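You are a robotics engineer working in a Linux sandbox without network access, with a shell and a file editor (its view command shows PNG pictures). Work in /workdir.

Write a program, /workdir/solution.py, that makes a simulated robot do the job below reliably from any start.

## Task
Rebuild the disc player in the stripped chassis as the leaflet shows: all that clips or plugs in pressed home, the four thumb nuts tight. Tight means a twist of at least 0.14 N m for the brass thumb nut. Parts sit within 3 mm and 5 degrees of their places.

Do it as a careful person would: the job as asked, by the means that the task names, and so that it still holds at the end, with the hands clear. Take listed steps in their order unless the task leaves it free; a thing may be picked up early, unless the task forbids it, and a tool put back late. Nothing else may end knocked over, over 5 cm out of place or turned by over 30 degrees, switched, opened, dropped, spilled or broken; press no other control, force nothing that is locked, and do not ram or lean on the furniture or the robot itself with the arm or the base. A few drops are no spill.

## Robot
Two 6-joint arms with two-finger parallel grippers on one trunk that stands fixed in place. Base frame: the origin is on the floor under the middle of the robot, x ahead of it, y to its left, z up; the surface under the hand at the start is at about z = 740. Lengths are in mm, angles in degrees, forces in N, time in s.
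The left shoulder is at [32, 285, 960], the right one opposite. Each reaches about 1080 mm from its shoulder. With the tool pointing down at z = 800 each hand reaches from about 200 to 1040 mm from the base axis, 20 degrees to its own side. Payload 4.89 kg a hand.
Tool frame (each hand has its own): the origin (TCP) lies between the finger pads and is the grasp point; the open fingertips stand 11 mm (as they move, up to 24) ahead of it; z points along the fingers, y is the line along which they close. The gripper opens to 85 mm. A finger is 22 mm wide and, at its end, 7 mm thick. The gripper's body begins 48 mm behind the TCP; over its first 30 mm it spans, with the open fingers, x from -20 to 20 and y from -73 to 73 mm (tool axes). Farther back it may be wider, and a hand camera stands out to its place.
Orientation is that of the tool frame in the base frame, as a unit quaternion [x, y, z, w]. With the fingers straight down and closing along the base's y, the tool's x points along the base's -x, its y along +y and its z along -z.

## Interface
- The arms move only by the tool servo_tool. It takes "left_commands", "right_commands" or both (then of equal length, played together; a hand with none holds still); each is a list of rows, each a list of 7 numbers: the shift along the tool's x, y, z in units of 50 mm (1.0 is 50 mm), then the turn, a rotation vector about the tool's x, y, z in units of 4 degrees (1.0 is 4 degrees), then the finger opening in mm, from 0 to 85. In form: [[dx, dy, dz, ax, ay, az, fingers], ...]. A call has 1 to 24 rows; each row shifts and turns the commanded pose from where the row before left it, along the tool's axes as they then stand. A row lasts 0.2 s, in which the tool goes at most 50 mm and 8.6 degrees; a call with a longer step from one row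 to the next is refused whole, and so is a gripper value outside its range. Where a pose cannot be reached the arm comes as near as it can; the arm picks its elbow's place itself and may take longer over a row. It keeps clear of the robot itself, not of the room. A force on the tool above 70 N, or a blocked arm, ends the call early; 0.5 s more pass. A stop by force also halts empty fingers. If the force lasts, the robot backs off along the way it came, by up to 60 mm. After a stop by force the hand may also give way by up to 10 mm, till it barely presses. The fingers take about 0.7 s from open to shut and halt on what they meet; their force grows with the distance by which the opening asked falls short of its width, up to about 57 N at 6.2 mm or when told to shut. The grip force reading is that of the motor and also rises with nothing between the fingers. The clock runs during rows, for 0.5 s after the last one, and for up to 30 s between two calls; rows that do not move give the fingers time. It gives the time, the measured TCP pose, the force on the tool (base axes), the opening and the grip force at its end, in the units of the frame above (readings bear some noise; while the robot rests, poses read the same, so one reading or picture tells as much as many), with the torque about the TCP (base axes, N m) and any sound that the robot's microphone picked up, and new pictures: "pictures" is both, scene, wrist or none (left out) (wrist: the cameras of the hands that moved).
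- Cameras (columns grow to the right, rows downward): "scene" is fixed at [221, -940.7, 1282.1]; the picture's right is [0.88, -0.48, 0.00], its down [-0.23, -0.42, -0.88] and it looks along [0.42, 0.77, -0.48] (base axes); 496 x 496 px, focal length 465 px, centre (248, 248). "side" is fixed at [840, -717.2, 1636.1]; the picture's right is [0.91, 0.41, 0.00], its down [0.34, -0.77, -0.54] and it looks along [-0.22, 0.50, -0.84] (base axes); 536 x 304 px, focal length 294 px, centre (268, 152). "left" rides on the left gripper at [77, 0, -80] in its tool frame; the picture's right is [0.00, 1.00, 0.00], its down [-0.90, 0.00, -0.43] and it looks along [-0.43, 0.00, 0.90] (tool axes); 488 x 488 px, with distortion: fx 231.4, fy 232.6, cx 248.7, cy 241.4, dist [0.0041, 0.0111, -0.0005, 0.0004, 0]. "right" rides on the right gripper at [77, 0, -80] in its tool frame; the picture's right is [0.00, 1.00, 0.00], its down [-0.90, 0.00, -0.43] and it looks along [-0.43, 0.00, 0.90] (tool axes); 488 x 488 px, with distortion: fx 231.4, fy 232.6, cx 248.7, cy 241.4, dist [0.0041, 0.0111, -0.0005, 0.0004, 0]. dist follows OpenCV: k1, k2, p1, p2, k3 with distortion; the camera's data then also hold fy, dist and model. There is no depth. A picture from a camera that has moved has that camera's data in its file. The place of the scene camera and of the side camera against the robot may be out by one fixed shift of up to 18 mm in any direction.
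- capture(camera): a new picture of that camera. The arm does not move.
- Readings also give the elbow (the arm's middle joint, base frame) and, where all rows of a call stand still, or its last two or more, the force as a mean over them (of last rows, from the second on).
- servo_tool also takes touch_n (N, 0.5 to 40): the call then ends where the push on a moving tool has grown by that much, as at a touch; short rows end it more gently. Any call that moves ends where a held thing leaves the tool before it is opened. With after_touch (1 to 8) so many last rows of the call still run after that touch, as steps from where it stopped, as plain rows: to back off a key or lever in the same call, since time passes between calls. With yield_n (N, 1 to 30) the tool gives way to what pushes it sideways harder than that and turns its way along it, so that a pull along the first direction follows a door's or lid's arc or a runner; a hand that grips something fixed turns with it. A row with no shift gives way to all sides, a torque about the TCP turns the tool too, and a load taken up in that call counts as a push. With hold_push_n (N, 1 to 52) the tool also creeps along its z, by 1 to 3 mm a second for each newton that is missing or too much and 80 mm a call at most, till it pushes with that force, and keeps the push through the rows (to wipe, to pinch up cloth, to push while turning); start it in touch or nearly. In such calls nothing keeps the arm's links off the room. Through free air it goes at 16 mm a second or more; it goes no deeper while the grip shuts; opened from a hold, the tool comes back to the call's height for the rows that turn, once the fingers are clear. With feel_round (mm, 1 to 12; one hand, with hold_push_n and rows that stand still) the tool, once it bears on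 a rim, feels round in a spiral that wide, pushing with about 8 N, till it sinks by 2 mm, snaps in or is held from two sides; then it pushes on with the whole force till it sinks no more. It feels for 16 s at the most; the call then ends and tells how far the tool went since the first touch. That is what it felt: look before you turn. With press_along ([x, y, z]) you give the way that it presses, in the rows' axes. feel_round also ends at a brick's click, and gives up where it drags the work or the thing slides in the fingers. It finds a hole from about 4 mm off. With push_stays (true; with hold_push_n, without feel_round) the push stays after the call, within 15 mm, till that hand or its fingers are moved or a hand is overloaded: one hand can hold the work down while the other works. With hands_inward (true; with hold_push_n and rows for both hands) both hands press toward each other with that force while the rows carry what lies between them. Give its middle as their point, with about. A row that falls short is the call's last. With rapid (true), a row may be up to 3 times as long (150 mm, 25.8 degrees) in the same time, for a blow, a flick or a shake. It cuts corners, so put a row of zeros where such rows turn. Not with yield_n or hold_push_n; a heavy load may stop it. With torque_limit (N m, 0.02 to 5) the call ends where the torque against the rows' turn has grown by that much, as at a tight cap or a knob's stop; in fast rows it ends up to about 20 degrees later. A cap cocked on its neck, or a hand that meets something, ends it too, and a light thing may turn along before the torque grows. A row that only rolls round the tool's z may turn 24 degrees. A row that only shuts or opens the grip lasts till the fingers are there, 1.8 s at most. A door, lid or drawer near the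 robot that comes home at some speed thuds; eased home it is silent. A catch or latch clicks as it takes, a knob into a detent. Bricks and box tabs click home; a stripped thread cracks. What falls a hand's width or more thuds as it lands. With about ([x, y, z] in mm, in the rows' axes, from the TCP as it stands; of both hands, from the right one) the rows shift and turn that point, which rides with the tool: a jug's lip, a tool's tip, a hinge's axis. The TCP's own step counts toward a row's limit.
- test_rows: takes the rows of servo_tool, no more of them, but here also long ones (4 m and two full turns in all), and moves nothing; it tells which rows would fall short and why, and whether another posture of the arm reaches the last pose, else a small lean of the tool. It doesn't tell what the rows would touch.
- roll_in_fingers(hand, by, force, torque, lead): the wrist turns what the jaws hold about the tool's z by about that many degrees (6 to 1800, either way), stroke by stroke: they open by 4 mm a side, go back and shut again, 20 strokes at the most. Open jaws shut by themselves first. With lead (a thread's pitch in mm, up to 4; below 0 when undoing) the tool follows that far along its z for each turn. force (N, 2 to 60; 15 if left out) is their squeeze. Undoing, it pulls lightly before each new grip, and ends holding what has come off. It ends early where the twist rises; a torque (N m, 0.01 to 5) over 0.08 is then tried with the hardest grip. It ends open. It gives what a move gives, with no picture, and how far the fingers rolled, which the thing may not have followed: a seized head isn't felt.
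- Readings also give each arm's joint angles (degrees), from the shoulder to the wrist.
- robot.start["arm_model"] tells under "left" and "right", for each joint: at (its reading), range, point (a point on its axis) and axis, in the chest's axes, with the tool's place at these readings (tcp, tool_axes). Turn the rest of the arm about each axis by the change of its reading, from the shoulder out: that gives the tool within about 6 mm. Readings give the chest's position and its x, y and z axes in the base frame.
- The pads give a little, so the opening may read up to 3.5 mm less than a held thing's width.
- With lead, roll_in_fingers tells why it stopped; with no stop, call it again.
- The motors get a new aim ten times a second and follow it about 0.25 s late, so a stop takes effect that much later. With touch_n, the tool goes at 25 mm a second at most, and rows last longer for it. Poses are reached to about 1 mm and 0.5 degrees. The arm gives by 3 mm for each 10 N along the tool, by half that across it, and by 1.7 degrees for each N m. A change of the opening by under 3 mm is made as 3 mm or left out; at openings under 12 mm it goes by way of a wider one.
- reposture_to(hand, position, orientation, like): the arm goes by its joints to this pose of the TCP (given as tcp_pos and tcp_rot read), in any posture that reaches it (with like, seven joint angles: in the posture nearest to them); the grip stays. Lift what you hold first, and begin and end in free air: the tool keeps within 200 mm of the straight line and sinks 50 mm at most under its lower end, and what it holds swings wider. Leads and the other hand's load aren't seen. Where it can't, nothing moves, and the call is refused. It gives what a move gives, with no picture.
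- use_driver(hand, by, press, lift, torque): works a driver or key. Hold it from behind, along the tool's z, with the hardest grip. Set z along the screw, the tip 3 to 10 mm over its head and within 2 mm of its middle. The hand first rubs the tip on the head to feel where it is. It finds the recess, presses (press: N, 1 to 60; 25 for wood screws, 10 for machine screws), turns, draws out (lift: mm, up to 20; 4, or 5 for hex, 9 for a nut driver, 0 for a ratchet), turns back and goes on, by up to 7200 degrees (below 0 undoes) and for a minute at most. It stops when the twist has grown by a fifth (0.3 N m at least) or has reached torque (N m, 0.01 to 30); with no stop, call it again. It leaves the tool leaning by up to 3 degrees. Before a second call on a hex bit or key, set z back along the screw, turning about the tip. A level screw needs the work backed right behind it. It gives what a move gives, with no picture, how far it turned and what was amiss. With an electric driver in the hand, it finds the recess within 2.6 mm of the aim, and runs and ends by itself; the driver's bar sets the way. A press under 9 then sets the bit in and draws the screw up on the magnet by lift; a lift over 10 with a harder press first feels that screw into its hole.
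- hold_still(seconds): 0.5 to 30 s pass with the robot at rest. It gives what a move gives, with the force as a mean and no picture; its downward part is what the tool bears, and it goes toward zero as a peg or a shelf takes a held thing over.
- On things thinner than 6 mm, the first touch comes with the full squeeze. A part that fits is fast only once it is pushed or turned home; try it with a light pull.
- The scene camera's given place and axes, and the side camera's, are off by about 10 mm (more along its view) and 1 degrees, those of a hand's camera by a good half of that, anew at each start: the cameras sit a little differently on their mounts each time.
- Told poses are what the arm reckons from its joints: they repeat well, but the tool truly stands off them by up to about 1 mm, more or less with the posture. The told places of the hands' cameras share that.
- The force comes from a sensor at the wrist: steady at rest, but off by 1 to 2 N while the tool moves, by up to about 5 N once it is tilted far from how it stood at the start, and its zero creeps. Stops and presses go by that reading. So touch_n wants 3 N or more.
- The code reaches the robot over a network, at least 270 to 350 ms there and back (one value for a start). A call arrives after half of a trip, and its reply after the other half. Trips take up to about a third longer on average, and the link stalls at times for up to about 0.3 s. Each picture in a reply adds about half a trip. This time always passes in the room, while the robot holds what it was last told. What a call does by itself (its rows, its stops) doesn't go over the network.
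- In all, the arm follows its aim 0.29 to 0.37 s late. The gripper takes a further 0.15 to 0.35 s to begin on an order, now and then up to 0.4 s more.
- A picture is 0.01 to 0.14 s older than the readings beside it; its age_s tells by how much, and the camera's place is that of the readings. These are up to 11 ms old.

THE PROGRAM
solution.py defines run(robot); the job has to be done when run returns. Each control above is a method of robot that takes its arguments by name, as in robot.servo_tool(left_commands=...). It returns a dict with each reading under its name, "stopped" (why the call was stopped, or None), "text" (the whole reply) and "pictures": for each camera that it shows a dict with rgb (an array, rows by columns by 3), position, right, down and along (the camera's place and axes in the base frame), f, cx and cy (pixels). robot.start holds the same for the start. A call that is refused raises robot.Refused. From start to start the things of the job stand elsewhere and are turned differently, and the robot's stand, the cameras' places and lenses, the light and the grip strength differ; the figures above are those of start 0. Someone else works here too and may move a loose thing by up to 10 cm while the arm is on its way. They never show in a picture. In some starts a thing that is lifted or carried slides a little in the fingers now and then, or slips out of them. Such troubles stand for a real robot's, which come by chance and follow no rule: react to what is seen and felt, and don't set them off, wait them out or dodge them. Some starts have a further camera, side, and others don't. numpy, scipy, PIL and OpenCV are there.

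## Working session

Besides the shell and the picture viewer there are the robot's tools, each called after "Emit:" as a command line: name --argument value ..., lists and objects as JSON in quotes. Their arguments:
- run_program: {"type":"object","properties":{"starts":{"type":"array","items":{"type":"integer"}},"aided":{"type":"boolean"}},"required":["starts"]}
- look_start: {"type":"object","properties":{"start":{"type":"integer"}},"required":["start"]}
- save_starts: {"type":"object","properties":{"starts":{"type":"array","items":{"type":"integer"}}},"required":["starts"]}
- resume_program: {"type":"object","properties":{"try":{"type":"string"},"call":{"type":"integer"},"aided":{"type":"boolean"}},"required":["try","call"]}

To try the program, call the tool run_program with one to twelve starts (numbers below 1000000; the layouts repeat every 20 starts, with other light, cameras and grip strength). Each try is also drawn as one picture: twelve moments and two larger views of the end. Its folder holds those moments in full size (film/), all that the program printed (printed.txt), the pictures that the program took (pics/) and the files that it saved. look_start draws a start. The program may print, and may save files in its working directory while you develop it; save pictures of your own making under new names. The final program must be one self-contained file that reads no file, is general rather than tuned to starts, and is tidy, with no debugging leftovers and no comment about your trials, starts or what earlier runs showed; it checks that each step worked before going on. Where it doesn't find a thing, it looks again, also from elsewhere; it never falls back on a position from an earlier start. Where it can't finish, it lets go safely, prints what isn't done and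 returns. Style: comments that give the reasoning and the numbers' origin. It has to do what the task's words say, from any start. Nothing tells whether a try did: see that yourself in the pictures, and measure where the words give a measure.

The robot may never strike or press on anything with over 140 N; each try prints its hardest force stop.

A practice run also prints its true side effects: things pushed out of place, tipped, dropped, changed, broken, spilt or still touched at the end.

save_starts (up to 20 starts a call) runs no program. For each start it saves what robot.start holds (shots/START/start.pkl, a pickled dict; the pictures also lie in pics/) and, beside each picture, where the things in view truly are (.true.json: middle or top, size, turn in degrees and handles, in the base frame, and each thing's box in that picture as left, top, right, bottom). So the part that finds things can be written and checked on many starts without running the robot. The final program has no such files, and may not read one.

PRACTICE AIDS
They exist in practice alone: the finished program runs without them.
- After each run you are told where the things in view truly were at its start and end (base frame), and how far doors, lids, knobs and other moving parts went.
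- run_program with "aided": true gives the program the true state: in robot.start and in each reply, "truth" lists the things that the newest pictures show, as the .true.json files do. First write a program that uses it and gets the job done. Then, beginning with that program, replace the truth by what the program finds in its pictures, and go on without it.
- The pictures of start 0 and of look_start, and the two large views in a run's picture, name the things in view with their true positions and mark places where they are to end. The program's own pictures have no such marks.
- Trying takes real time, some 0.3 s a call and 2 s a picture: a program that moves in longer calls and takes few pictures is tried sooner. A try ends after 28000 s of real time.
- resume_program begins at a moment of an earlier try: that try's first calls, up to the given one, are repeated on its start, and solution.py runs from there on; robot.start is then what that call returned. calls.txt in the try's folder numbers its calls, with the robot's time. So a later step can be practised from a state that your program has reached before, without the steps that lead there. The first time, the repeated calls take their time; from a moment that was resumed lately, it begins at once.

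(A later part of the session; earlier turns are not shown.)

```bash
cd /workdir && awk '/step 15 clamp/,/step 16 dis/' runs/044_start159/log.txt | sed -n 8,42p | cut -c1-230; grep -E "GAVE UP|TRUE" runs/044_start159/log.txt | cut -c1-300
```

```text
   seen True [163.0,-240.3,7.1] z[0.0,0.0,1.0] 
  548 t2354 r 3r j44  @ [163.6,-239.8,59.0] F [0.2,-0.8,0.3] M [0.08,0.0,0.0] o 44.4 0.2 
  549 t2357 r 7r j44 {'touch_n': 6} @ [163.2,-239.6,28.6] F [0.0,-0.7,0.4] M [0.07,-0.02,0.01] o 44.4 0.1 
  550 t2359 r 3r j0  @ [163.3,-239.6,28.9] F [0.6,-0.7,0.8] M [0.06,0.02,-0.01] o 32.1 43.3 
  551 t2361 r 4r j0 {'touch_n': 25} @ [163.4,-239.6,48.2] F [-0.1,-0.9,-0.6] M [0.1,-0.04,-0.02] o 32.1 43.7 
  553 t2368 r 3r j0 {'touch_n': 12} @ [5.4,10.6,100.7] F [0.1,-0.7,0.2] M [0.08,-0.01,0.0] o 32.1 44.1 
    fit#284 BRIDGE 1 v d [-0.05,0.14,0.15] [0.1,-0.0,-1.1] w 0.18
    fit#285 BRIDGE 1 v d [-0.03,-0.02,0.81] [-0.1,0.0,-1.1] w 0.20
    fit#286 BRIDGE 1 v d [-0.05,-0.17,0.97] [-0.2,0.0,-1.4] w 0.21
    fit#287 BRIDGE 1 v d [0.03,-0.28,1.08] [-0.2,-0.1,-4.3] w 0.35
    fit#288 CHASSIS 1 v d [-0.07,-0.03,-0.31] [-0.0,-0.0,-0.1] w 0.50
    fit#289 DRIVE 1 v d [-0.7,-0.42,-0.18] [0.0,0.0,-0.0] w 0.42
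  554 t2370 r 3r j0 {'touch_n': 6} @ [4.1,9.9,87.6] F [0.3,-0.6,0.2] M [0.05,0.03,0.0] o 31.5 44.1 
     off seat hover [0.3,0.1,10.0] [0.2,-0.0,0.0]
  556 t2373 r 8r j0 {'touch_n': 5} @ [4.8,9.8,86.3] F [0.2,-0.5,1.5] M [0.01,0.02,0.0] o 31.5 43.4 r4 TOUCH
  557 t2375 r 4r j0 {'hold_push_n': 10} @ [4.9,9.8,86.3] F [-1.7,-1.6,9.8] M [-0.05,0.05,-0.01] o 31.5 43.8 
  558 t2391 r 4r j0 {'hold_push_n': 10, 'feel_round': 3} @ [9.8,7.6,82.2] F [0.4,0.0,0.6] M [0.15,0.0,-0.01] o 31.5 43.4 the right tool went since the first touch: [4.7, -2.0, -4.1] | r4 it sank and bears again, or is held from tw
  559 t2392 r 5r j0 {'touch_n': 5} @ [9.9,7.6,82.2] F [0.3,-0.5,0.9] M [0.11,0.01,-0.02] o 31.5 44.1 r4 TOUCH
  560 t2394 r 4r j0 {'hold_push_n': 10} @ [9.9,7.7,82.2] F [-2.0,-2.3,9.7] M [0.09,0.11,-0.01] o 31.5 43.8 
  561 t2402 r 4r j0 {'hold_push_n': 10, 'feel_round': 3} @ [11.3,9.4,78.0] F [-0.2,-1.5,0.7] M [0.07,0.0,-0.03] o 31.2 43.7 the right tool went since the first touch: [1.5, 1.6, -4.2] | r4 it sank and bears again, or is held from 
     off seat sunk True [6.7,-0.3,0.5] [0.7,-1.1,-0.2]
  562 t2404 r 4r j0 {'hold_push_n': 10} @ [11.3,9.4,78.0] F [-1.5,-2.5,9.8] M [0.05,0.15,-0.01] o 31.2 43.9 
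  563 t2406 r 4r j0 {'hold_push_n': 16} @ [11.3,9.4,78.0] F [-2.7,-3.4,15.4] M [0.02,0.22,-0.01] o 31.2 44.0 
  564 t2408 r 4r j0 {'hold_push_n': 22} @ [11.3,9.4,78.0] F [-3.1,-1.6,22.4] M [-0.04,0.27,-0.03] o 31.2 43.8 
  565 t2410 r 4r j0 {'hold_push_n': 28} @ [11.4,9.4,77.9] F [-4.4,-2.9,28.1] M [-0.03,0.34,-0.03] o 31.2 43.6 
  566 t2412 r 4r j0 {'hold_push_n': 34} @ [11.3,9.3,78.0] F [-3.0,-1.6,33.0] M [-0.08,0.28,-0.01] o 31.2 43.8 
  567 t2415 r 2r j36  @ [11.6,9.2,77.9] F [0.5,-0.9,0.2] M [0.09,0.04,-0.01] o 36.0 0.0 
    fit#290 CHASSIS 1 v d [-1.13,0.31,-0.1] [0.0,0.0,0.0] w 0.14
    fit#291 CHASSIS 1 v d [-6.66,0.45,0.07] [-0.0,-0.0,-0.0] w 0.50
    fit#292 DRIVE 1 v d [-0.0,0.03,-0.13] [0.0,0.0,-0.1] w 0.36
    fit#293 BRIDGE 1 v d [0.3,0.08,-0.27] [-0.3,-0.1,-0.2] w 0.07
    fit#294 BRIDGE 1 v d [0.28,-0.15,-1.71] [-0.4,-0.0,-0.2] w 0.07
clamp bridge: it does not show at its seat
  569 t2420 r 6r j36 {'touch_n': 20} @ [9.1,6.7,119.5] F [0.3,-1.3,0.3] M [0.17,0.01,-0.01] o 36.0 0.0 
  570 t2423 r 13r j85  @ [-1.2,-62.5,170.6] F [0.6,-0.3,0.3] M [0.01,0.06,-0.03] o 85.2 0.2 
GAVE UP step tuner dev time cap
GAVE UP step clamp bridge dev time cap
TRUE {'tuner module': '[28.8,-7.3,1.0]'} unseen ['grey clamp bridge']
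```

```bash
cd /workdir && ls && ls dev data && cat solution.py | head -5 && wc -l src/*.py && cat src/i_fitting.py
```

```text
data
dev
pics
runs
shots
solution.py
src
start0
t_tri.py
t_truth.py
view
data:
cal20.pkl
cal21.pkl
cal22.pkl
cal23.pkl
cal24.pkl
cal25.pkl
cal26.pkl
cal27.pkl
cal28.pkl
cal29.pkl
cal30.pkl
cal31.pkl
cal32.pkl
cal33.pkl
cal34.pkl
cal35.pkl
cal36.pkl
cal37.pkl
cal38.pkl
cal39.pkl
case_true.pkl
cases.pkl
det20.pkl
det21.pkl
det22.pkl
det23.pkl
det24.pkl
det25.pkl
det26.pkl
det27.pkl
det28.pkl
det29.pkl
det30.pkl
det31.pkl
det32.pkl
det33.pkl
det34.pkl
det35.pkl
det36.pkl
det37.pkl
det38.pkl
det39.pkl
leaf.pkl
ph1.pkl
ph2.pkl
s20.pkl
s21.pkl
s22.pkl
s23.pkl
s24.pkl
s25.pkl
s26.pkl
s27.pkl
s28.pkl
s29.pkl
s30.pkl
s31.pkl
s32.pkl
s33.pkl
s34.pkl
s35.pkl
s36.pkl
s37.pkl
s38.pkl
s39.pkl
solution_v10.py
src_v1
src_v10
src_v2
src_v3
src_v4
src_v5
src_v6
src_v7
src_v8
src_v9
tr1.pkl
tr2.pkl
truth.pkl

dev:
__pycache__
all.py
ba.py
build.sh
ch.py
ck.py
crops.py
dims.py
dr.sh
end.py
fits.py
fz.py
harness.py
head.txt
held.py
ld.py
lg.sh
lib0.py
lint.py
ln.sh
m1.py
m2.py
m3.py
m4.py
m5.py
m6.py
mk_cases.py
ortho.py
patch_all.py
patch_drops.py
pn.py
rec.py
resume.txt
same.py
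sheet.py
slips.py
sm.py
sub.py
t_cal.py
t_cases.py
t_cha.py
t_col.py
t_det.py
t_dim2.py
t_drop.py
t_f.py
t_f2.py
t_f3.py
t_f36.py
t_fall.py
t_feat.py
t_fell.py
t_flat.py
t_held.py
t_held2.py
t_ho.py
t_hold.py
t_hold2.py
t_ik.py
t_kin.py
t_last.py
t_leaf.py
t_nut.py
t_odd.py
t_open.py
t_pan.py
t_plan.py
t_put.py
t_re.py
t_rel.py
t_seated.py
t_self.py
t_shelf.py
t_show.py
t_surv.py
t_sw.py
t_views.py
t_x.py
times.txt
v3.pkl
v4l.pkl
v4r.pkl
v5.pkl
x_1.py
x_2.py
x_body.py
x_fine.py
x_fuse.py
x_fuse2.py
x_fuse3.py
x_job.py
x_shelf.py
x_surv2.py
x_survey.py
exec(open('/workdir/dev/x_job.py').read())
   259 src/a_geometry.py
   144 src/b_models.py
   218 src/bb_kinds.py
   301 src/c_vision.py
   396 src/d_search.py
   178 src/e_arm.py
   142 src/f_workplace.py
   186 src/g_looking.py
   372 src/h_handling.py
   209 src/i_fitting.py
   164 src/j_job.py
  2569 total
# ---------------------------------------------------------------------------------------------
# Putting parts in
# ---------------------------------------------------------------------------------------------

TIGHT = 0.2  # N m: the task's 0.14 and a margin for the wrist sensor's noise
PITCH = 0.8  # the studs are M5


class Fitting(Handling):
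    def carrier(self, step):
        return next((part for part in self.room.parts if part.kind.name == step.carrier), None)

    def seat(self, step):
        carrier = self.carrier(step)
        return (carrier.place if carrier else self.room.chassis) @ pose(step.seat)

    def see_seat(self, step, views, others):
        """Corrects the poses of the chassis and of the part's carrier by views of the seat."""
        room, carrier = self.room, self.carrier(step)
        things = [each for each in others if each[0] not in (GROUND, CHASSIS)]
        for shifts, turns, reach in (((1, 1, 0.3), 0.2, 8), ((5, 5, 0.3), 1, 24)):
            freedom = leeway(LEVEL, shifts, (0.02, 0.02, turns))
            place, worth = fit(CHASSIS, room.chassis, views, freedom, things, reach)
            if worth > 0.3:
                break
        else:
            raise Trouble("the chassis is not where it was")
        room.move_chassis(place)
        if carrier:
            solid, freedom = carrier.kind.solid, leeway(LEVEL, (0.5, 0.5, 0.3), (0.02, 0.02, 0.15))
            things = [each for each in others if each[0] not in (GROUND, solid)]
            carrier.place, _ = fit(solid, carrier.place, views, freedom, things, 6)

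    def blind(self, plan):
        """Whether the hand's own view of the seat would mislead: from over the panel it shows
        only the far wall, and from a leaning tool it is too flat to tell distances."""
        return plan.part.kind.solid is PANEL or angle(plan.arm.tool[:3, 2], -Z) > 30

    def line_up(self, step, plan):
        """Brings a held part just over its seat or holder. Returns the tool's pose for having the
        part right in it."""
        arm, kind, goal = plan.arm, plan.part.kind, plan.goal
        view = self.bring_over(plan, goal.place, kind.entry + 14)
        if goal.kind == "seat":
            if not self.blind(plan):
                held = kind.solid, view.tool @ plan.hold
                self.see_seat(step, [view], self.room.things(but=[plan.part]) + [held])
            goal.place = kind.nearest(self.seat(step), goal.place)
        seated = kind.nearest(goal.place, arm.tool @ plan.hold) @ inverse(plan.hold)
        over = moved(seated, Z * (kind.entry + 2.5))
        arm.move([over], stride=5, touch_n=6)
        arm.settle(over, (0.4, 0.4, 1.5))
        return seated

    def find_wall(self, arm, seat, hold):
        """The panel has 0.6 mm to spare at either end, and pivots in the fingers if one lands on
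        a side wall. So one end is dipped between the walls (44 mm high, their ribs 30) and slid
        along until it meets its own; then the other end follows. Returns the seat as felt."""
        end, along = shift(0, PANEL.size[1] / 2, 0), seat[:3, 1]
        tipped = seat @ shift(0, 0, 37) @ end @ turn(X, -2.5) @ inverse(end) @ inverse(hold)
        inside = moved(tipped, -5 * along)
        arm.move([moved(inside, 11 * Z), inside], stride=3, touch_n=5)
        if arm.move([moved(tipped, 6 * along)], stride=0.7, touch_n=4):
            raise Trouble("the side wall was not felt")
        seat = moved(seat, along * (along @ (arm.tool - tipped)[:3, 3]))
        arm.move([seat @ shift(0, 0.2, 37) @ inverse(hold)], stride=2)
        arm.settle(seat @ shift(0, -0.6, 36) @ inverse(hold), (0.4, 0.4, 2), yaw=0.12)
        return seat @ shift(0, -0.6, 0)

    def sink(self, arm, seated, entry, rest, end, force):
        """Lowers a held part toward end over its seat. Where it sticks it gets a push, and then
        feels round for the way in. Tells whether it got down to about rest over its seat, or so
        near that a slide in the fingers may be the cause: feeling on would drag the chassis."""
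        mark, idle, near = np.inf, 0, rest + np.clip(entry / 2 - rest, 2, 6)
        for action in itertools.islice(itertools.cycle("lpf"), 15):
            if action == "l":
                arm.lower(arm.tool[2, 3] - seated[2, 3] - end)
            elif action == "p" or not idle:
                arm.push(force)
            else:
                arm.push(force, feel_round=3)
            height = arm.tool[2, 3] - seated[2, 3]
            mark, idle = (height, 0) if height < mark - 2 else (mark, idle + 1)
            if height < rest + 2 or (height < near and idle) or idle > 5:
                break
        return height < near

    def insert(self, step, plan):
        """Takes the held part down to its clips, its thread or its seat. Returns the tool's pose
        with the part right home."""
        arm, kind, short = plan.arm, plan.part.kind, plan.grip.short
        force = 20 if kind.solid is FUSE else 10  # it would roll off its clips if only laid on them
        for _ in range(2):
            seated = self.line_up(step, plan)
            # Fingers that cannot follow stop at the same height however deep they hold the part.
            deeper = max(0, (seated @ plan.hold @ plan.grip.tool - seated)[2, 3])
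            rest = max(short and short + deeper, kind.catch * (plan.goal.kind == "seat"))
            if kind.solid is PANEL:  # once well between its ribs, it is safe to let go
                seat = self.find_wall(arm, seated @ plan.hold, plan.hold)
                seated, rest = seat @ inverse(plan.hold), 5
            if self.sink(arm, seated, kind.entry, rest, short - 2 if short else -4, force):
                # Feeling round may have dragged the loose chassis along.
                drag = (arm.tool - seated)[:3, 3] * (1, 1, 0)
                if plan.goal.kind == "seat" and np.linalg.norm(drag) > 2.5:
                    self.room.move_chassis(moved(self.room.chassis, drag))
                    return moved(seated, drag)
                return seated
            rise = seated[2, 3] + kind.entry + 14 - arm.tool[2, 3]
            arm.move([moved(arm.aim, rise * Z)], stride=8)
        raise Trouble("it does not go in")

    def press(self, arm, forces, lowest):
        """Raises the push step by step until a clip snaps: the jolt that follows is about twice
        the push. Gives up where the tool sinks below lowest, as when the fingers slide."""
        snaps = arm.snaps
        for force in forces:
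            arm.push(force)
            if arm.snaps > snaps or arm.tool[2, 3] < lowest or arm.reply["stopped"]:
                break

    def press_top(self, arm, part, forces):
        """Presses on a part with the tips of the shut fingers, then draws back to look."""
        things = self.room.things(but=[part])
        tools = [part.place @ grip.tool for grip in grips(*part.kind.top, 0)]
        tool = min(tools, key=lambda each: (self.strain(arm, each) + apart(each, arm.aim)[1] / 90
                                            - gap(each, 0, things, 2)))
        over = moved(tool, Z * (part.kind.catch + 7))
        self.travel(arm, moved(over, 12 * Z), 0)
        arm.move([over], stride=5, touch_n=5)
        arm.settle(over, (0.8, 0.8, 2))
        if not arm.lower(part.kind.catch + 10):
            raise Lost("it is not felt at its seat")
        self.press(arm, forces, tool[2, 3] - 2)
        arm.move([moved(arm.aim, (10 + 0.45 * arm.force[2]) * Z)])  # the arm first unbends
        arm.move([moved(arm.aim, 20 * Z)], 50, rest=1, look=True)

    def see_seated(self, step, plan, up):
        """How far over its seat the camera now shows a part, which may be as much as up."""
        part, solid = plan.part, plan.part.kind.solid
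        edge_on = self.blind(plan) or solid is DISPLAY
        views = self.overview(plan.arm, part.place) if edge_on else [plan.arm.view()]
        with contextlib.suppress(Trouble):
            self.see_seat(step, views, self.room.things())
            part.place = part.kind.nearest(self.seat(step), part.place)
        lean, others = min(2, 60 / solid.extent), self.room.things(but=[part])[1:]
        freedom = leeway(upright_at(solid, part.place), (0.5, 0.5, 1.5), [lean] * 3)
        place, worth = max((fit(solid, moved(part.place, height * Z), views, freedom, others, 8)
                            for height in np.arange(0, up + 1, 3.0)), key=second)
        # The display and the switch are thin enough to slip down beside their guides.
        for aside in (-6 * X, 6 * X) if solid in (DISPLAY, SWITCH) else ():
            freedom = leeway(pose(solid.centre), (0.7, 0.7, 0.3), (0.3, 4, 1))
            beside, worth_beside = fit(solid, part.place @ pose(aside), views, freedom, others)
            if worth_beside > worth + 0.03:
                part.place = beside
                raise Lost("it stands beside its seat")
        if worth < 0.18:  # a black part against the dark notch still gets 0.25
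            raise Lost("it does not show at its seat")
        return (apply(place, solid.centre) - apply(part.place, solid.centre))[2]

    def screw_on(self, plan):
        """Runs a nut down its stud, some six turns. It is tight when a further try at the full
        twist hardly turns it."""
        arm, seated = plan.arm, plan.part.place @ plan.grip.tool  # however the nut sits in the grip
        arm.roll(450, TIGHT, PITCH)
        plan.hold = None
        for _ in range(7):
            # Once the thread has taken, the fingers stay at one height and let the nut sink
            # between them. They creep as they roll, so they are set back each time.
            upright = swing(arm.tool[:3, 2], -Z) @ arm.tool
            level = pose(seated[:3, 3] + plan.grip.short * Z, upright[:3, :3])
            if arm.opening < plan.grip.width:
                arm.move([], plan.grip.width + 9, rest=2)
            arm.move([level], stride=2, touch_n=5)
            arm.settle(level, (0.8, 0.8, 0.7))
            tight, degrees = arm.roll(900, TIGHT, PITCH / 100)  # with no lead, no stop is told
            if degrees < 15:
                break
        arm.move([back(arm.aim, 30)], stride=10, look=True)
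        return tight

    def put_in(self, step, plan):
        """Seats the held part, and presses or screws it home. What clips in is home when it has
        been heard to snap; the rest when it shows at the height of its seat."""
        arm, part, kind = plan.arm, plan.part, plan.part.kind
        short, snaps = plan.grip.short, arm.snaps
        seated = self.insert(step, plan)
        part.place = seated @ plan.hold
        if kind.solid is NUT:
            tight = self.screw_on(plan)
            part.home = self.see_seated(step, plan, kind.catch) < 2.5 and tight
            if not part.home:
                raise Stuck("it did not come tight on its seat")
            return
        if not short and arm.snaps == snaps:
            # Over about 40 N the fingers slide; what merely drops in gets one light push.
            self.press(arm, range(10, 35, 6) if kind.catch else [10], seated[2, 3] - 1.5)
        self.let_go(plan)
        # Push fits take up to 45 N; what was pressed in the grip goes on from where that ended.
        forces = range(8 if short else 28, 53, 4) if kind.catch else [10, 20]
        for presses_left in range(5 if kind.top else 0, -1, -1):
            highest = max(kind.catch or 6, short)
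            height = 0 if arm.snaps > snaps else self.see_seated(step, plan, highest)
            part.home = arm.snaps > snaps if kind.catch else height < 2.5
            if part.home:
                return
            if presses_left:
                self.press_top(arm, part, forces)
        part.place = moved(part.place, height * Z)
        raise Trouble("it did not go home")
```

```bash
cd /workdir && cat src/j_job.py src/h_handling.py
```

```text
# ---------------------------------------------------------------------------------------------
# The job
# ---------------------------------------------------------------------------------------------

class Job(Fitting):
    plan_in_hand = None

    def loose(self, step):
        return [part for part in self.room.parts if part.kind.name == step.name and not part.home]

    def choose(self, step, shunned):
        """The best next move for a step: a part of its kind to the seat, or else to a place
        from which it can get there. Shallower grips, a second hand and shoving come last."""
        kind = KINDS[step.name]
        loose = [part for part in self.loose(step) if part.place is not None]
        seats = [Goal(place, 0, "seat") for place in kind.spun(self.seat(step), 30)
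                 if kind.solid is not FUSE or place[2, 2] > 0.99]
        plans = [self.plan(part, seats, shunned) for part in loose]
        for shallower, rank in itertools.product(SHALLOWER, range(3)):
            for part in () if any(plans) else loose:
                goals = self.resting_places(part, rank)
                plans.append(self.way_round(part, goals, seats, shunned, shallower))
        return (cheapest(plans)
                or cheapest(self.plan_handover(part, seats, shunned) for part in loose)
                or cheapest(map(self.plan_shove, loose)))

    def way_round(self, part, goals, seats, *conditions):
        """The best move to one of these resting places from which the part can go on to its
        seat, at once or by way of a better resting place. None if there is none."""
        while plan := self.plan(part, goals, *conditions):
            goal = plan.goal
            better = [each for each in goals if each.cost < goal.cost]
            with part.supposed_at(goal.place):
                if self.plan(part, seats) or self.way_round(part, better, seats):
                    break
            goals = [each for each in goals if max(part.kind.apart(each.place, goal.place)) > 1]
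        return plan

    def move_part(self, step, plan):
        if plan.goal.kind == "shove":
            return self.shove(plan)
        self.take(plan)
        if plan.goal.kind == "hand":
            self.hand_over(plan)
        if plan.goal.kind == "mat":
            self.put_down(plan, plan.goal.place, plan.grip.short)
        elif plan.goal.kind == "holder":
            plan.part.place = self.insert(step, plan) @ plan.hold
            self.let_go(plan)
        else:
            self.put_in(step, plan)

    def put_back(self, plan):
        """Sets a held part down where it was taken, or else on a free piece of the mat."""
        solid = plan.part.kind.solid
        spot = self.room.free_spot(plan.arm.sign, but=[plan.part])
        foot = *apply(plan.start, solid.centre)[:2], solid.bottom(plan.start)
        for place in (plan.start, moved(plan.start, spot - foot)):
            try:
                return self.put_down(plan, place, 0)
            except Lost:
                raise
            except Trouble:
                self.draw_back(plan.arm)
        raise Stuck("it cannot be set down")

    def recover(self, plan, lost):
        """Frees the hand after a failed move, and sees where the part and the chassis are now."""
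        arm, part, carried = plan.arm, plan.part, plan.hold is not None
        if carried and lost:
            arm.move([], rest=4)  # fingers that have lost their hold need this long to shut
        if carried and arm.opening > 1.5:
            with contextlib.suppress(Lost):
                self.draw_back(arm)
                self.put_back(plan)
            lost = plan.hold is not None
        spot = (arm.tool if plan.hold is not None or part.place is None else part.place)[:3, 3]
        plan.hold = None
        self.draw_back(arm)
        with contextlib.suppress(Trouble):
            self.see_chassis(arm)
        if lost:
            hints, part.place = [] if part.place is None else [part.place], None
            with contextlib.suppress(Trouble):
                self.look_round([part], spot, hints)

    def draw_back(self, arm):
        """Takes the hand out of any tight place, by the way it came."""
        low = arm is self.active and arm.tool[2, 3] < self.room.frame[2, 3] + 110
        if low and arm.joints(back(arm.aim, 30)) is not None:
            arm.move([back(arm.aim, 30)], stride=5, touch_n=20)

    def look_anew(self, step, shunned, searches):
        """With no move in sight: seeks the step's parts where they seemed to be, then all over, and
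        returns the first plan that comes of it. What cannot be moved may be something else."""
        loose = self.loose(step)
        closer = [functools.partial(self.look_round, loose, part.place[:3, 3])
                  for part in loose if part.place is not None]
        for look in closer + searches:
            if look in searches:  # if its find proves false, the other searches come first
                searches.append(searches.pop(0))
            for part in loose:
                part.place = None
            with contextlib.suppress(Trouble):
                look()
            if plan := self.choose(step, shunned):
                return plan
        raise Stuck("it was not found, or cannot be taken as it lies")

    def attempt(self, step, plan):
        """Has a close look at the plan's part, and moves it if the plan still suits."""
        part, kind = plan.part, plan.part.kind
        if kind.solid is PANEL:  # its far ends need the chassis's yaw to 0.2 degrees
            self.see_chassis(plan.arm)
        suits = self.close_look(plan)
        part.home = not kind.catch and max(kind.apart(part.place, self.seat(step))) < 2.5
        if suits and not part.home:
            self.move_part(step, plan)

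    def carry_out(self, step):
        """Tries a step until it is done. Turning a part over may take three moves by itself."""
        loose, shunned = self.loose(step), []
        searches = self.searches(loose, 170) + self.searches(loose, 260)
        for _ in range(20):
            plan = self.choose(step, shunned) or self.look_anew(step, shunned, searches)
            self.plan_in_hand = plan
            try:
                self.attempt(step, plan)
            except Trouble as trouble:
                print(f"{step.name}: {trouble}")
                shunned.append(plan.tool)
                self.recover(plan, isinstance(trouble, Lost))
            if plan.part.home:
                return
        raise Stuck("it failed too often")

    def work(self):
        self.survey()
        for step in STEPS:
            self.carry_out(step)

    def leave(self):
        """Sets down whatever is still held, and takes the hands away."""
        plan, arm = self.plan_in_hand, self.active
        if plan and plan.hold is not None:
            with contextlib.suppress(Trouble):
                arm.lower(max(arm.tool[2, 3] - BENCH, 1), 4)
            self.let_go(plan)
        if arm:
            try:
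                self.park(arm)
            except Trouble:
                arm.move([moved(arm.aim, 100 * Z)], stride=5, touch_n=15)


def run(robot):
    job = Job(robot)
    for stage in (job.work, job.leave):
        try:
            stage()
        except Exception as reason:  # whatever it is, the hand has to let go and the end be told
            print(f"Gave up: {reason}.")
    left = [part.kind.name for part in job.room.parts if not part.home]
    print("Not done: " + ", ".join(left) if left else "The player is rebuilt.")
# ---------------------------------------------------------------------------------------------
# Taking parts up and putting them down
# ---------------------------------------------------------------------------------------------

STEEPEST = -np.cos(np.radians(62))  # the tool leans no farther from straight down
SHALLOWER = 0, 0.7, 1.5, 3  # mm by which a grip gives up depth, where the ground is in the way
ACROSS = 240  # farther over the robot's middle, an arm would meet the other one


@dataclass(eq=False)
class Goal:
    place: np.ndarray
    cost: float
    kind: str  # "seat", "holder", "mat", "hand" or "shove"

    def admits(self, grip):
        suits = {"seat": grip.seats, "hand": abs(grip.tool[1, 3]) > 14}  # room for a second hand
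        return suits.get(self.kind, True) and (self.place @ grip.tool)[2, 2] < STEEPEST


@dataclass(eq=False)
class Plan:
    cost: float
    part: Part
    arm: Arm
    grip: Grip
    start: np.ndarray  # the part's pose, as the twin or spin that the grip is meant for
    opening: float  # of the fingers as they come down
    goal: Goal
    hold: object = None  # the part's pose in the tool, while it is held
    onward: object = None  # the other hand's plan, if the part is to be handed over

    @property
    def tool(self):
        """The tool's pose as it takes the part."""
        return self.start @ self.grip.tool


def cheapest(plans):
    return min(filter(None, plans), key=lambda plan: plan.cost, default=None)


def back(tool, distance):
    return tool @ shift(0, 0, -distance)


class Handling(Looking):
    def strain(self, arm, tool):
        """A cost for the arm's posture: a turned wrist, a stretched elbow, a reach across."""
        joints = arm.joints(tool)
        if joints is None or arm.joints(back(tool, 45)) is None or arm.sign * tool[1, 3] < -ACROSS:
            return np.inf
        across_middle = -arm.sign * apply(inverse(self.room.frame), tool[:3, 3])[1]
        return ((joints[5] / 130) ** 2 + (max(0, 45 - joints[2]) / 25) ** 2
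                + max(0, across_middle - 60) / 60 + (angle(tool[:3, 2], -Z) / 50) ** 2)

    def clears_ground(self, tool, opening):
        """The fingertips may brush the ground, but must miss the mat's edge."""
        return gap(moved(tool, 1.7 * Z), opening, [(GROUND, self.room.frame)], 1) >= 1

    def room_to_open(self, arm, tool, width, things, slacks=(6, 4, 2.5, 1.5)):
        """The best opening for fingers that come to or leave this pose, and a cost for how
        tight it is there; each slack is a gap between a pad and the part."""
        best = np.inf, None
        if (not all(self.room.reaches(arm, back(tool, distance)) for distance in (30, 0))
                or gap(tool, width, things[1:], 0) < -1):
            return best
        for slack in slacks:
            opening = min(width + 2 * slack, 85)
            least = 4 if self.clears_ground(tool, opening) else 0
            for distance in (0, 12, 30):
                if least > 0:
                    least = gap(back(tool, distance), opening, things[1:], least)
            if least > 0:
                best = min(best, (2 / (least + 0.5) + 2 / slack - 0.7, opening))
            if least >= 4:
                break
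        return best

    def ways(self, part, goals, shunned, shallower, arms):
        """Every arm, grip and start with which a part might be taken to the goals if nothing were
        in the way, as (least cost in all, cost of taking, arm, grip, start, goals with costs)."""
        starts = part.kind.spun(part.place, 7.5 if shallower else 15, self.room.frame[:3, 0])
        for grip in part.kind.grips:
            grip = replace(grip, tool=back(grip.tool, shallower))
            wanted = [goal for goal in goals if goal.admits(grip)]
            if not wanted or shallower > grip.spare:
                continue
            takes = [(start, tool) for start, tool in zip(starts, starts @ grip.tool)
                     if tool[2, 2] < STEEPEST
                     and all(self.clears_ground(tool, grip.width + more) for more in (0, 3))]
            for arm in arms if takes else ():
                ends = sorted(((goal.cost + self.strain(arm, goal.place @ grip.tool), goal)
                               for goal in wanted), key=first)
                for start, tool in takes:
                    failures = sum(apart(tool, each)[1] < 20 for each in shunned)
                    cost = self.strain(arm, tool) + grip.cost + 2 * failures
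                    yield cost + ends[0][0], cost, arm, grip, start, ends

    def plan(self, part, goals, shunned=(), shallower=0, arms=()):
        """The cheapest way to take a part up and let it go at one of the goals, or None.
        Tool poses like the shunned ones have failed before, and cost more."""
        things, best, least = self.room.things(but=[part]), None, np.inf
        lasting = things[:len(things) - len(self.room.still_hands)]

        @functools.cache
        def leaving(arm, grip, goal):
            tool = moved(goal.place @ grip.tool, grip.short * Z)
            return self.room_to_open(arm, tool, grip.width, lasting, (2,))[0]

        ways = self.ways(part, goals, shunned, shallower, arms or self.arms.values())
        for bound, cost, arm, grip, start, ends in sorted(ways, key=first):
            if bound >= least:
                break
            tight, opening = self.room_to_open(arm, start @ grip.tool, grip.width, things)
            for end, goal in ends:
                if cost + tight + end >= least:
                    break
                total = cost + tight + end + leaving(arm, grip, goal)
                if total < least:
                    best, least = Plan(total, part, arm, grip, start, opening, goal), total
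        return best

    def plan_at_any_depth(self, part, goals, shunned=(), arms=()):
        plans = (self.plan(part, goals, shunned, shallower, arms) for shallower in SHALLOWER)
        return next(filter(None, plans), None)

    def resting_places(self, part, rank=0):
        """Goals for a part that cannot go from where it lies to its seat: upright, which for
        the tuner is in its holder, or failing that any way up on a free piece of the mat."""
        kind, goals = part.kind, []
        if kind.solid is TUNER:
            goals.append(Goal(self.room.frame @ HOLDER_OF[TUNER], 0, "holder"))
        for side, (k, (rest, _)) in itertools.product(self.arms, enumerate(kind.rests)):
            if k or kind.solid not in HOLDER_OF:  # what has a holder cannot stand by itself
                lying = rest @ pose(-kind.solid.centre)
                lying = moved(lying, -Z * kind.solid.bottom(lying))
                spot = pose(self.room.free_spot(side, [part], rank))
                goals += [Goal(spot @ turn(Z, yaw) @ each, 6 if k else 0, "mat")
                          for yaw in range(0, 360, 30)
                          for each in (kind.spun(lying, 90) if k else [lying])]
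        return goals

    def plan_handover(self, part, seats, shunned):
        """For a flat part that has fallen over: a plan to lift it by its edges and hold it out,
        so that the other hand can take it by its faces. Each hand then leans by 45 degrees to
        its own side. None if there is no such plan."""
        plans = []
        for side, giver in self.arms.items() if part.kind.solid in (DISPLAY, PANEL) else ():
            between = self.room.frame @ shift(-60, 0, 150) @ turn(X, side * 45)
            goals = [Goal(between @ turn(Z, yaw) @ pose(-part.kind.solid.centre), 0, "hand")
                     for yaw in (-90, 90)]
            if plan := self.plan_at_any_depth(part, goals, shunned, [giver]):
                tool = plan.goal.place @ plan.grip.tool
                with part.supposed_at(plan.goal.place), self.room.hand_at(tool, plan.grip.width):
                    plan.onward = self.plan(part, seats, arms=[self.arms[-side]])
                plans.append(plan.onward and plan)
        return cheapest(plans)

    def touches(self, part, heading, things):
        """The arms and tool poses with which the shut fingers can shift a part along a heading:
        from behind it or from on top, which comes first if it rolls."""
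        solid, spin, lying = part.kind.solid, part.kind.spin, part.place
        middle, beside = apply(lying, solid.centre), np.cross(Z, heading)
        foot = np.r_[middle[:2], solid.bottom(lying) + 2.5]
        rolls = spin is not None and abs(lying[2, :3] @ spin) < 0.5

        def backed_out(tip, yaw, aside, way, room):
            tool = pose(tip) @ turn(Z, yaw) @ DOWN @ shift(aside, 0, -fingertip(0))
            while gap(tool, 0, [(solid, lying)], room) < room:
                tool = moved(tool, way)
            return tool

        tops = ([middle + lying[:3, :3] @ (share * spin * solid.size)
                 for share in (0, -0.25, 0.25, -0.45, 0.45)] if rolls else [middle])
        on_top = (backed_out(tip, yaw, aside, Z, 0.1) for tip, aside, yaw
                  in itertools.product(tops, (0, -7, 7), range(0, 360, 15 if rolls else 45)))
        behind = (backed_out(tip + offset * beside, yaw, 0, -3 * heading, 3) for offset, tip, yaw
                  in itertools.product((0, -12, 12), (foot, middle), range(0, 360, 30)))
        tools = itertools.chain(*((on_top, behind) if rolls else (behind, on_top)))
        return ((arm, tool) for tool in tools for arm in self.arms.values()
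                if self.strain(arm, tool) < 4 and self.room.free(arm, tool, 0, things, 1.5))

    def plan_shove(self, part):
        """For a part that no grip suits: a plan to shove it with the shut fingers to where it can
        be gripped, or at least has more room. None if there is none."""
        solid, lying, things = part.kind.solid, part.place, self.room.things(but=[part])

        def room(way, things, limit):
            lifted = solid, moved(lying, way + 2 * Z)  # or the ground under it would count
            return min(clearance(lifted, thing, limit) for thing in things)

        def follows(arm, tool, ways):
            return all(self.room.free(arm, moved(tool, way), 0, things, 1) for way in ways)

        plans, far_fetched = [], 100
        for length, degrees in itertools.product((30, 70, 120), range(0, 360, 30)):
            if not degrees and any(plan.cost < far_fetched for plan in plans):
                break
            heading = turn(Z, degrees)[:3, 0]
            ways = np.outer(np.linspace(6, length, length // 10), heading)
            if min(room(way, things, 0) for way in ways) < room(0, things, 0) - 0.3:
                continue
            touches = self.touches(part, heading, things)
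            arm, tool = next((each for each in touches if follows(*each, ways)), (None, None))
            goal = Goal(moved(lying, ways[-1]), 0, "shove")
            with part.supposed_at(goal.place):
                onward = arm and self.plan_at_any_depth(part, [goal])
            gain = room(ways[-1], things[1:], 40) - room(0, things[1:], 40)
            if onward or (arm and gain > 3):
                cost = onward.cost if onward else 2 * far_fetched - gain
                plans.append(Plan(cost, part, arm, Grip(inverse(lying) @ tool), lying, 0, goal))
        return cheapest(plans)

    def shove(self, plan):
        """Fingers that land on the part draw it along under 4 N; beside it, they just push."""
        arm, way = plan.arm, (plan.goal.place - plan.start)[:3, 3] * (1, 1, 0)
        on_top = gap(plan.tool, 0, [(plan.part.kind.solid, plan.start)], 3) < 2.9
        self.travel(arm, moved(plan.tool, 12 * Z), 0)
        arm.lower(15 if on_top else 12, 3)
        arm.move([moved(arm.aim, way)], stride=2, **{"hold_push_n" if on_top else "touch_n": 4})
        arm.move([moved(arm.aim, 25 * Z)], stride=5)
        plan.part.place = None
        self.look_round([plan.part], plan.start[:3, 3] + way / 2)

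    def close_views(self, plan, aslant=(-60, 0, -55)):
        """Two views of a grip's place, taken with the hand turned as for the grip: the arm's own
        errors are then the same in the pictures as in the grip. They are taken from far enough
        for the fingers to close in there."""
        arm, views = plan.arm, []
        for offsets in ([aslant, (0, 55, -50), (0, -55, -50), (-30, 0, -70), (0, 0, -80)],
                        [(0, 0, -30), (0, 0, -40), (0, 0, -60)]):
            for jaw, offset in itertools.product((85, 45), offsets):
                tool = plan.tool @ pose(offset)
                if (self.can_go(arm, tool, jaw, 5)
                        and self.room.sweeps_clear(tool, jaw, plan.opening)):
                    self.travel(arm, tool, jaw, look=True)
                    views.append(arm.view())
                    break
        if not views:
            raise Trouble("there is no place to look from")
        return views

    def close_look(self, plan):
        """Measures the part's pose from near by. Tells whether the plan still suits it."""
        part, kind, solid = plan.part, plan.part.kind, plan.part.kind.solid
        things = self.room.things(but=[part])
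        others, views, guesses = things[1:], [], kind.mistakes(part.place)
        if solid is PANEL:  # from over its middle, neither its face nor its ends show
            views = self.overview(plan.arm, part.place)
            guesses = [by_its_buttons(part.place, views, others)]
        views += self.close_views(plan)
        score, worth, place = measure(solid, guesses, views, others)
        # The last view must show it by itself: it may have been moved since the first.
        _, last_worth = fit(solid, place, views[-1:], play(solid, place) / 10, others, 4)
        if score < 0.3 or worth < 0.27 or last_worth < 0.17:
            self.room.note_miss(part)
            raise Lost("it is not where it was")
        if solid is NUT:
            place = by_its_hole(place, views)
        # Two views give a small part's height and lean less well than the surface under it does.
        # Laid flat, a fit loses up to 0.07 of its worth; over 0.12 if the part really leans.
        flat = kind.settled(place, self.room.frame[2, 3])
        if flat is not None:
            freedom = play(solid, flat) * (0.67, 0.67, 0.1, 0.015, 0.015, 1)
            flat, flat_worth = fit(solid, flat, views, freedom, others, 6)
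            place = flat if flat_worth > worth - 0.09 else place
        distance, degrees = kind.apart(place, part.place)
        part.place, plan.start = place, kind.nearest(place, plan.start)
        if distance > 1:
            _, plan.opening = self.room_to_open(plan.arm, plan.tool, plan.grip.width, things)
        return distance < 4 and degrees < 10 and plan.opening is not None

    def grasp(self, plan):
        """Comes down on the part and shuts the fingers. Returns the part's pose in the tool."""
        arm, grip, tool = plan.arm, plan.grip, plan.tool
        arm.move([back(tool, -(inverse(tool) @ arm.aim)[2, 3])], plan.opening, rest=2)
        if not arm.move([tool], stride=5, touch_n=6) and apart(arm.tool, tool)[0] > 2.5:
            raise Lost("the fingers met something")
        arm.settle(tool, (1.2, 1.2, 0.7))
        hold = inverse(arm.tool) @ plan.start
        arm.move([], 0, rest=3)
        # The pads give by up to 3.5 mm, and a damper by 3 mm more.
        if not max(grip.width - 6.5, 1.5) < arm.opening < grip.width + 1.5:
            arm.move([], plan.opening, rest=1)
            raise Lost("the fingers did not close on it")
        return shift(0, -(hold @ grip.tool)[1, 3], 0) @ hold  # the pads have centred it

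    def take(self, plan):
        """Grasps the part and lifts it. None weighs over 3 N."""
        arm, unloaded = plan.arm, plan.arm.force[2]
        hold = self.grasp(plan)
        lifted = arm.move([moved(arm.aim, 20 * Z)], stride=5, touch_n=25)
        if not lifted or unloaded - arm.force[2] > 7:
            arm.move([plan.tool], stride=3, touch_n=25)
            arm.move([], plan.opening, rest=1)
            raise Lost("it does not come free")
        plan.hold = hold

    def take_over(self, plan):
        """Shuts the second hand on a part that the first holds out. A part that lay on its face
        may have been taken end for end; this is the first look at that side."""
        part, kind, onward = plan.part, plan.part.kind, plan.onward
        far_side = np.sign(onward.tool[:3, 1] @ plan.arm.tool[:3, 2])
        views = self.close_views(onward, (0, 80 * far_side, -50))
        place = measure(kind.solid, kind.mistakes(part.place), views, self.room.still_hands)[2]
        if apart(place, part.place)[1] > 90:
            plan.start, plan.hold = (each @ inverse(part.place) @ place
                                     for each in (plan.start, plan.hold))
            raise Trouble("it is held out the wrong way round")
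        onward.start = place
        onward.hold = self.grasp(onward)

    def hand_over(self, plan):
        """Passes the held part to the other hand. The plan then goes on as that hand's."""
        giver, onward = plan.arm, plan.onward
        self.bring_over(plan, plan.goal.place, 0)
        plan.part.place = onward.start = giver.tool @ plan.hold
        try:
            with self.room.hand_at(giver.tool, giver.opening):
                self.take_over(plan)
            self.let_go(plan)
            vars(plan).update(vars(onward), start=self.room.frame @ HOLDER_OF[plan.part.kind.solid])
        finally:
            plan.part.place, empty = None, self.arms[-plan.arm.sign]
            with self.room.hand_at(plan.arm.tool, plan.arm.opening):
                empty.move([back(empty.aim, 50)], stride=15)
                self.park(empty)
            self.active = plan.arm

    def see_held(self, plan, view):
        """Corrects the held part's pose in the tool by a picture. It may sit as it was gripped,
        have sagged and turned between the pads, have slid any way between them or, if held by
        a boss, have rolled. One view tells little, so a wider guess has to fit clearly better."""
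        solid, place, tries = plan.part.kind.solid, view.tool @ plan.hold, []
        pinch = inverse(plan.hold) @ shift(0, 0, fingertip(plan.arm.opening) - 5)
        sag = leeway(pinch, (0.15, 0.15, 0.15), (0.1, 3, 0.5))
        sag[:3, 2] = 3 * place[2, :3]
        guesses = [(leeway(pinch, (0.15, 0.15, 0.15), (0.1, 0.3, 0.5)), 6, 0), (sag, 24, 0.05),
                   (leeway(pinch, (2, 0.2, 3), (0.2, 5, 0.7)), 28, 0.11)]
        if solid in (BRIDGE, DRIVE, DECODER):
            guesses.append((leeway(pinch, (1, 0.2, 2), (0.5, 1, 3)), 28, 0.08))
        for freedom, reach, doubt in guesses:
            found, worth = fit(solid, place, [view], freedom, (), reach)
            before, after = (len(view.edges(solid, each, (), 1)) + 1 for each in (place, found))
            worth *= min(after / before, 1) ** 0.5  # turning faint edges out of sight is no merit
            # A squeezed damper fits no guess well, so the bar is lower where the first fits badly.
            if not doubt or worth > min(0.33, 2 * tries[0][0] + 0.1):
                tries.append((worth - doubt, found))
        plan.hold = inverse(view.tool) @ max(tries, key=first)[1]

    def bring_over(self, plan, place, height):
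        """Carries the part to a height over a pose. Returns a view from there."""
        self.travel(plan.arm, moved(place, height * Z) @ inverse(plan.hold),
                    load=(plan.part.kind.solid, plan.hold), but=[plan.part], look=True)
        view = plan.arm.view()
        self.see_held(plan, view)
        return view

    def put_down(self, plan, place, short):
        """Sets the part down at a pose; the fingers may meet the ground short of it."""
        arm = plan.arm
        self.bring_over(plan, place, short + 30)
        arm.move([moved(place, (short + 12) * Z) @ inverse(plan.hold)], stride=5, touch_n=6)
        arm.lower(18, 4)
        plan.part.place = place
        self.let_go(plan)

    def let_go(self, plan):
        plan.arm.move([], plan.grip.width + 4.5, rest=2)
        plan.hold = None
        plan.arm.move([back(plan.arm.aim, 30)], stride=10, look=True)
```

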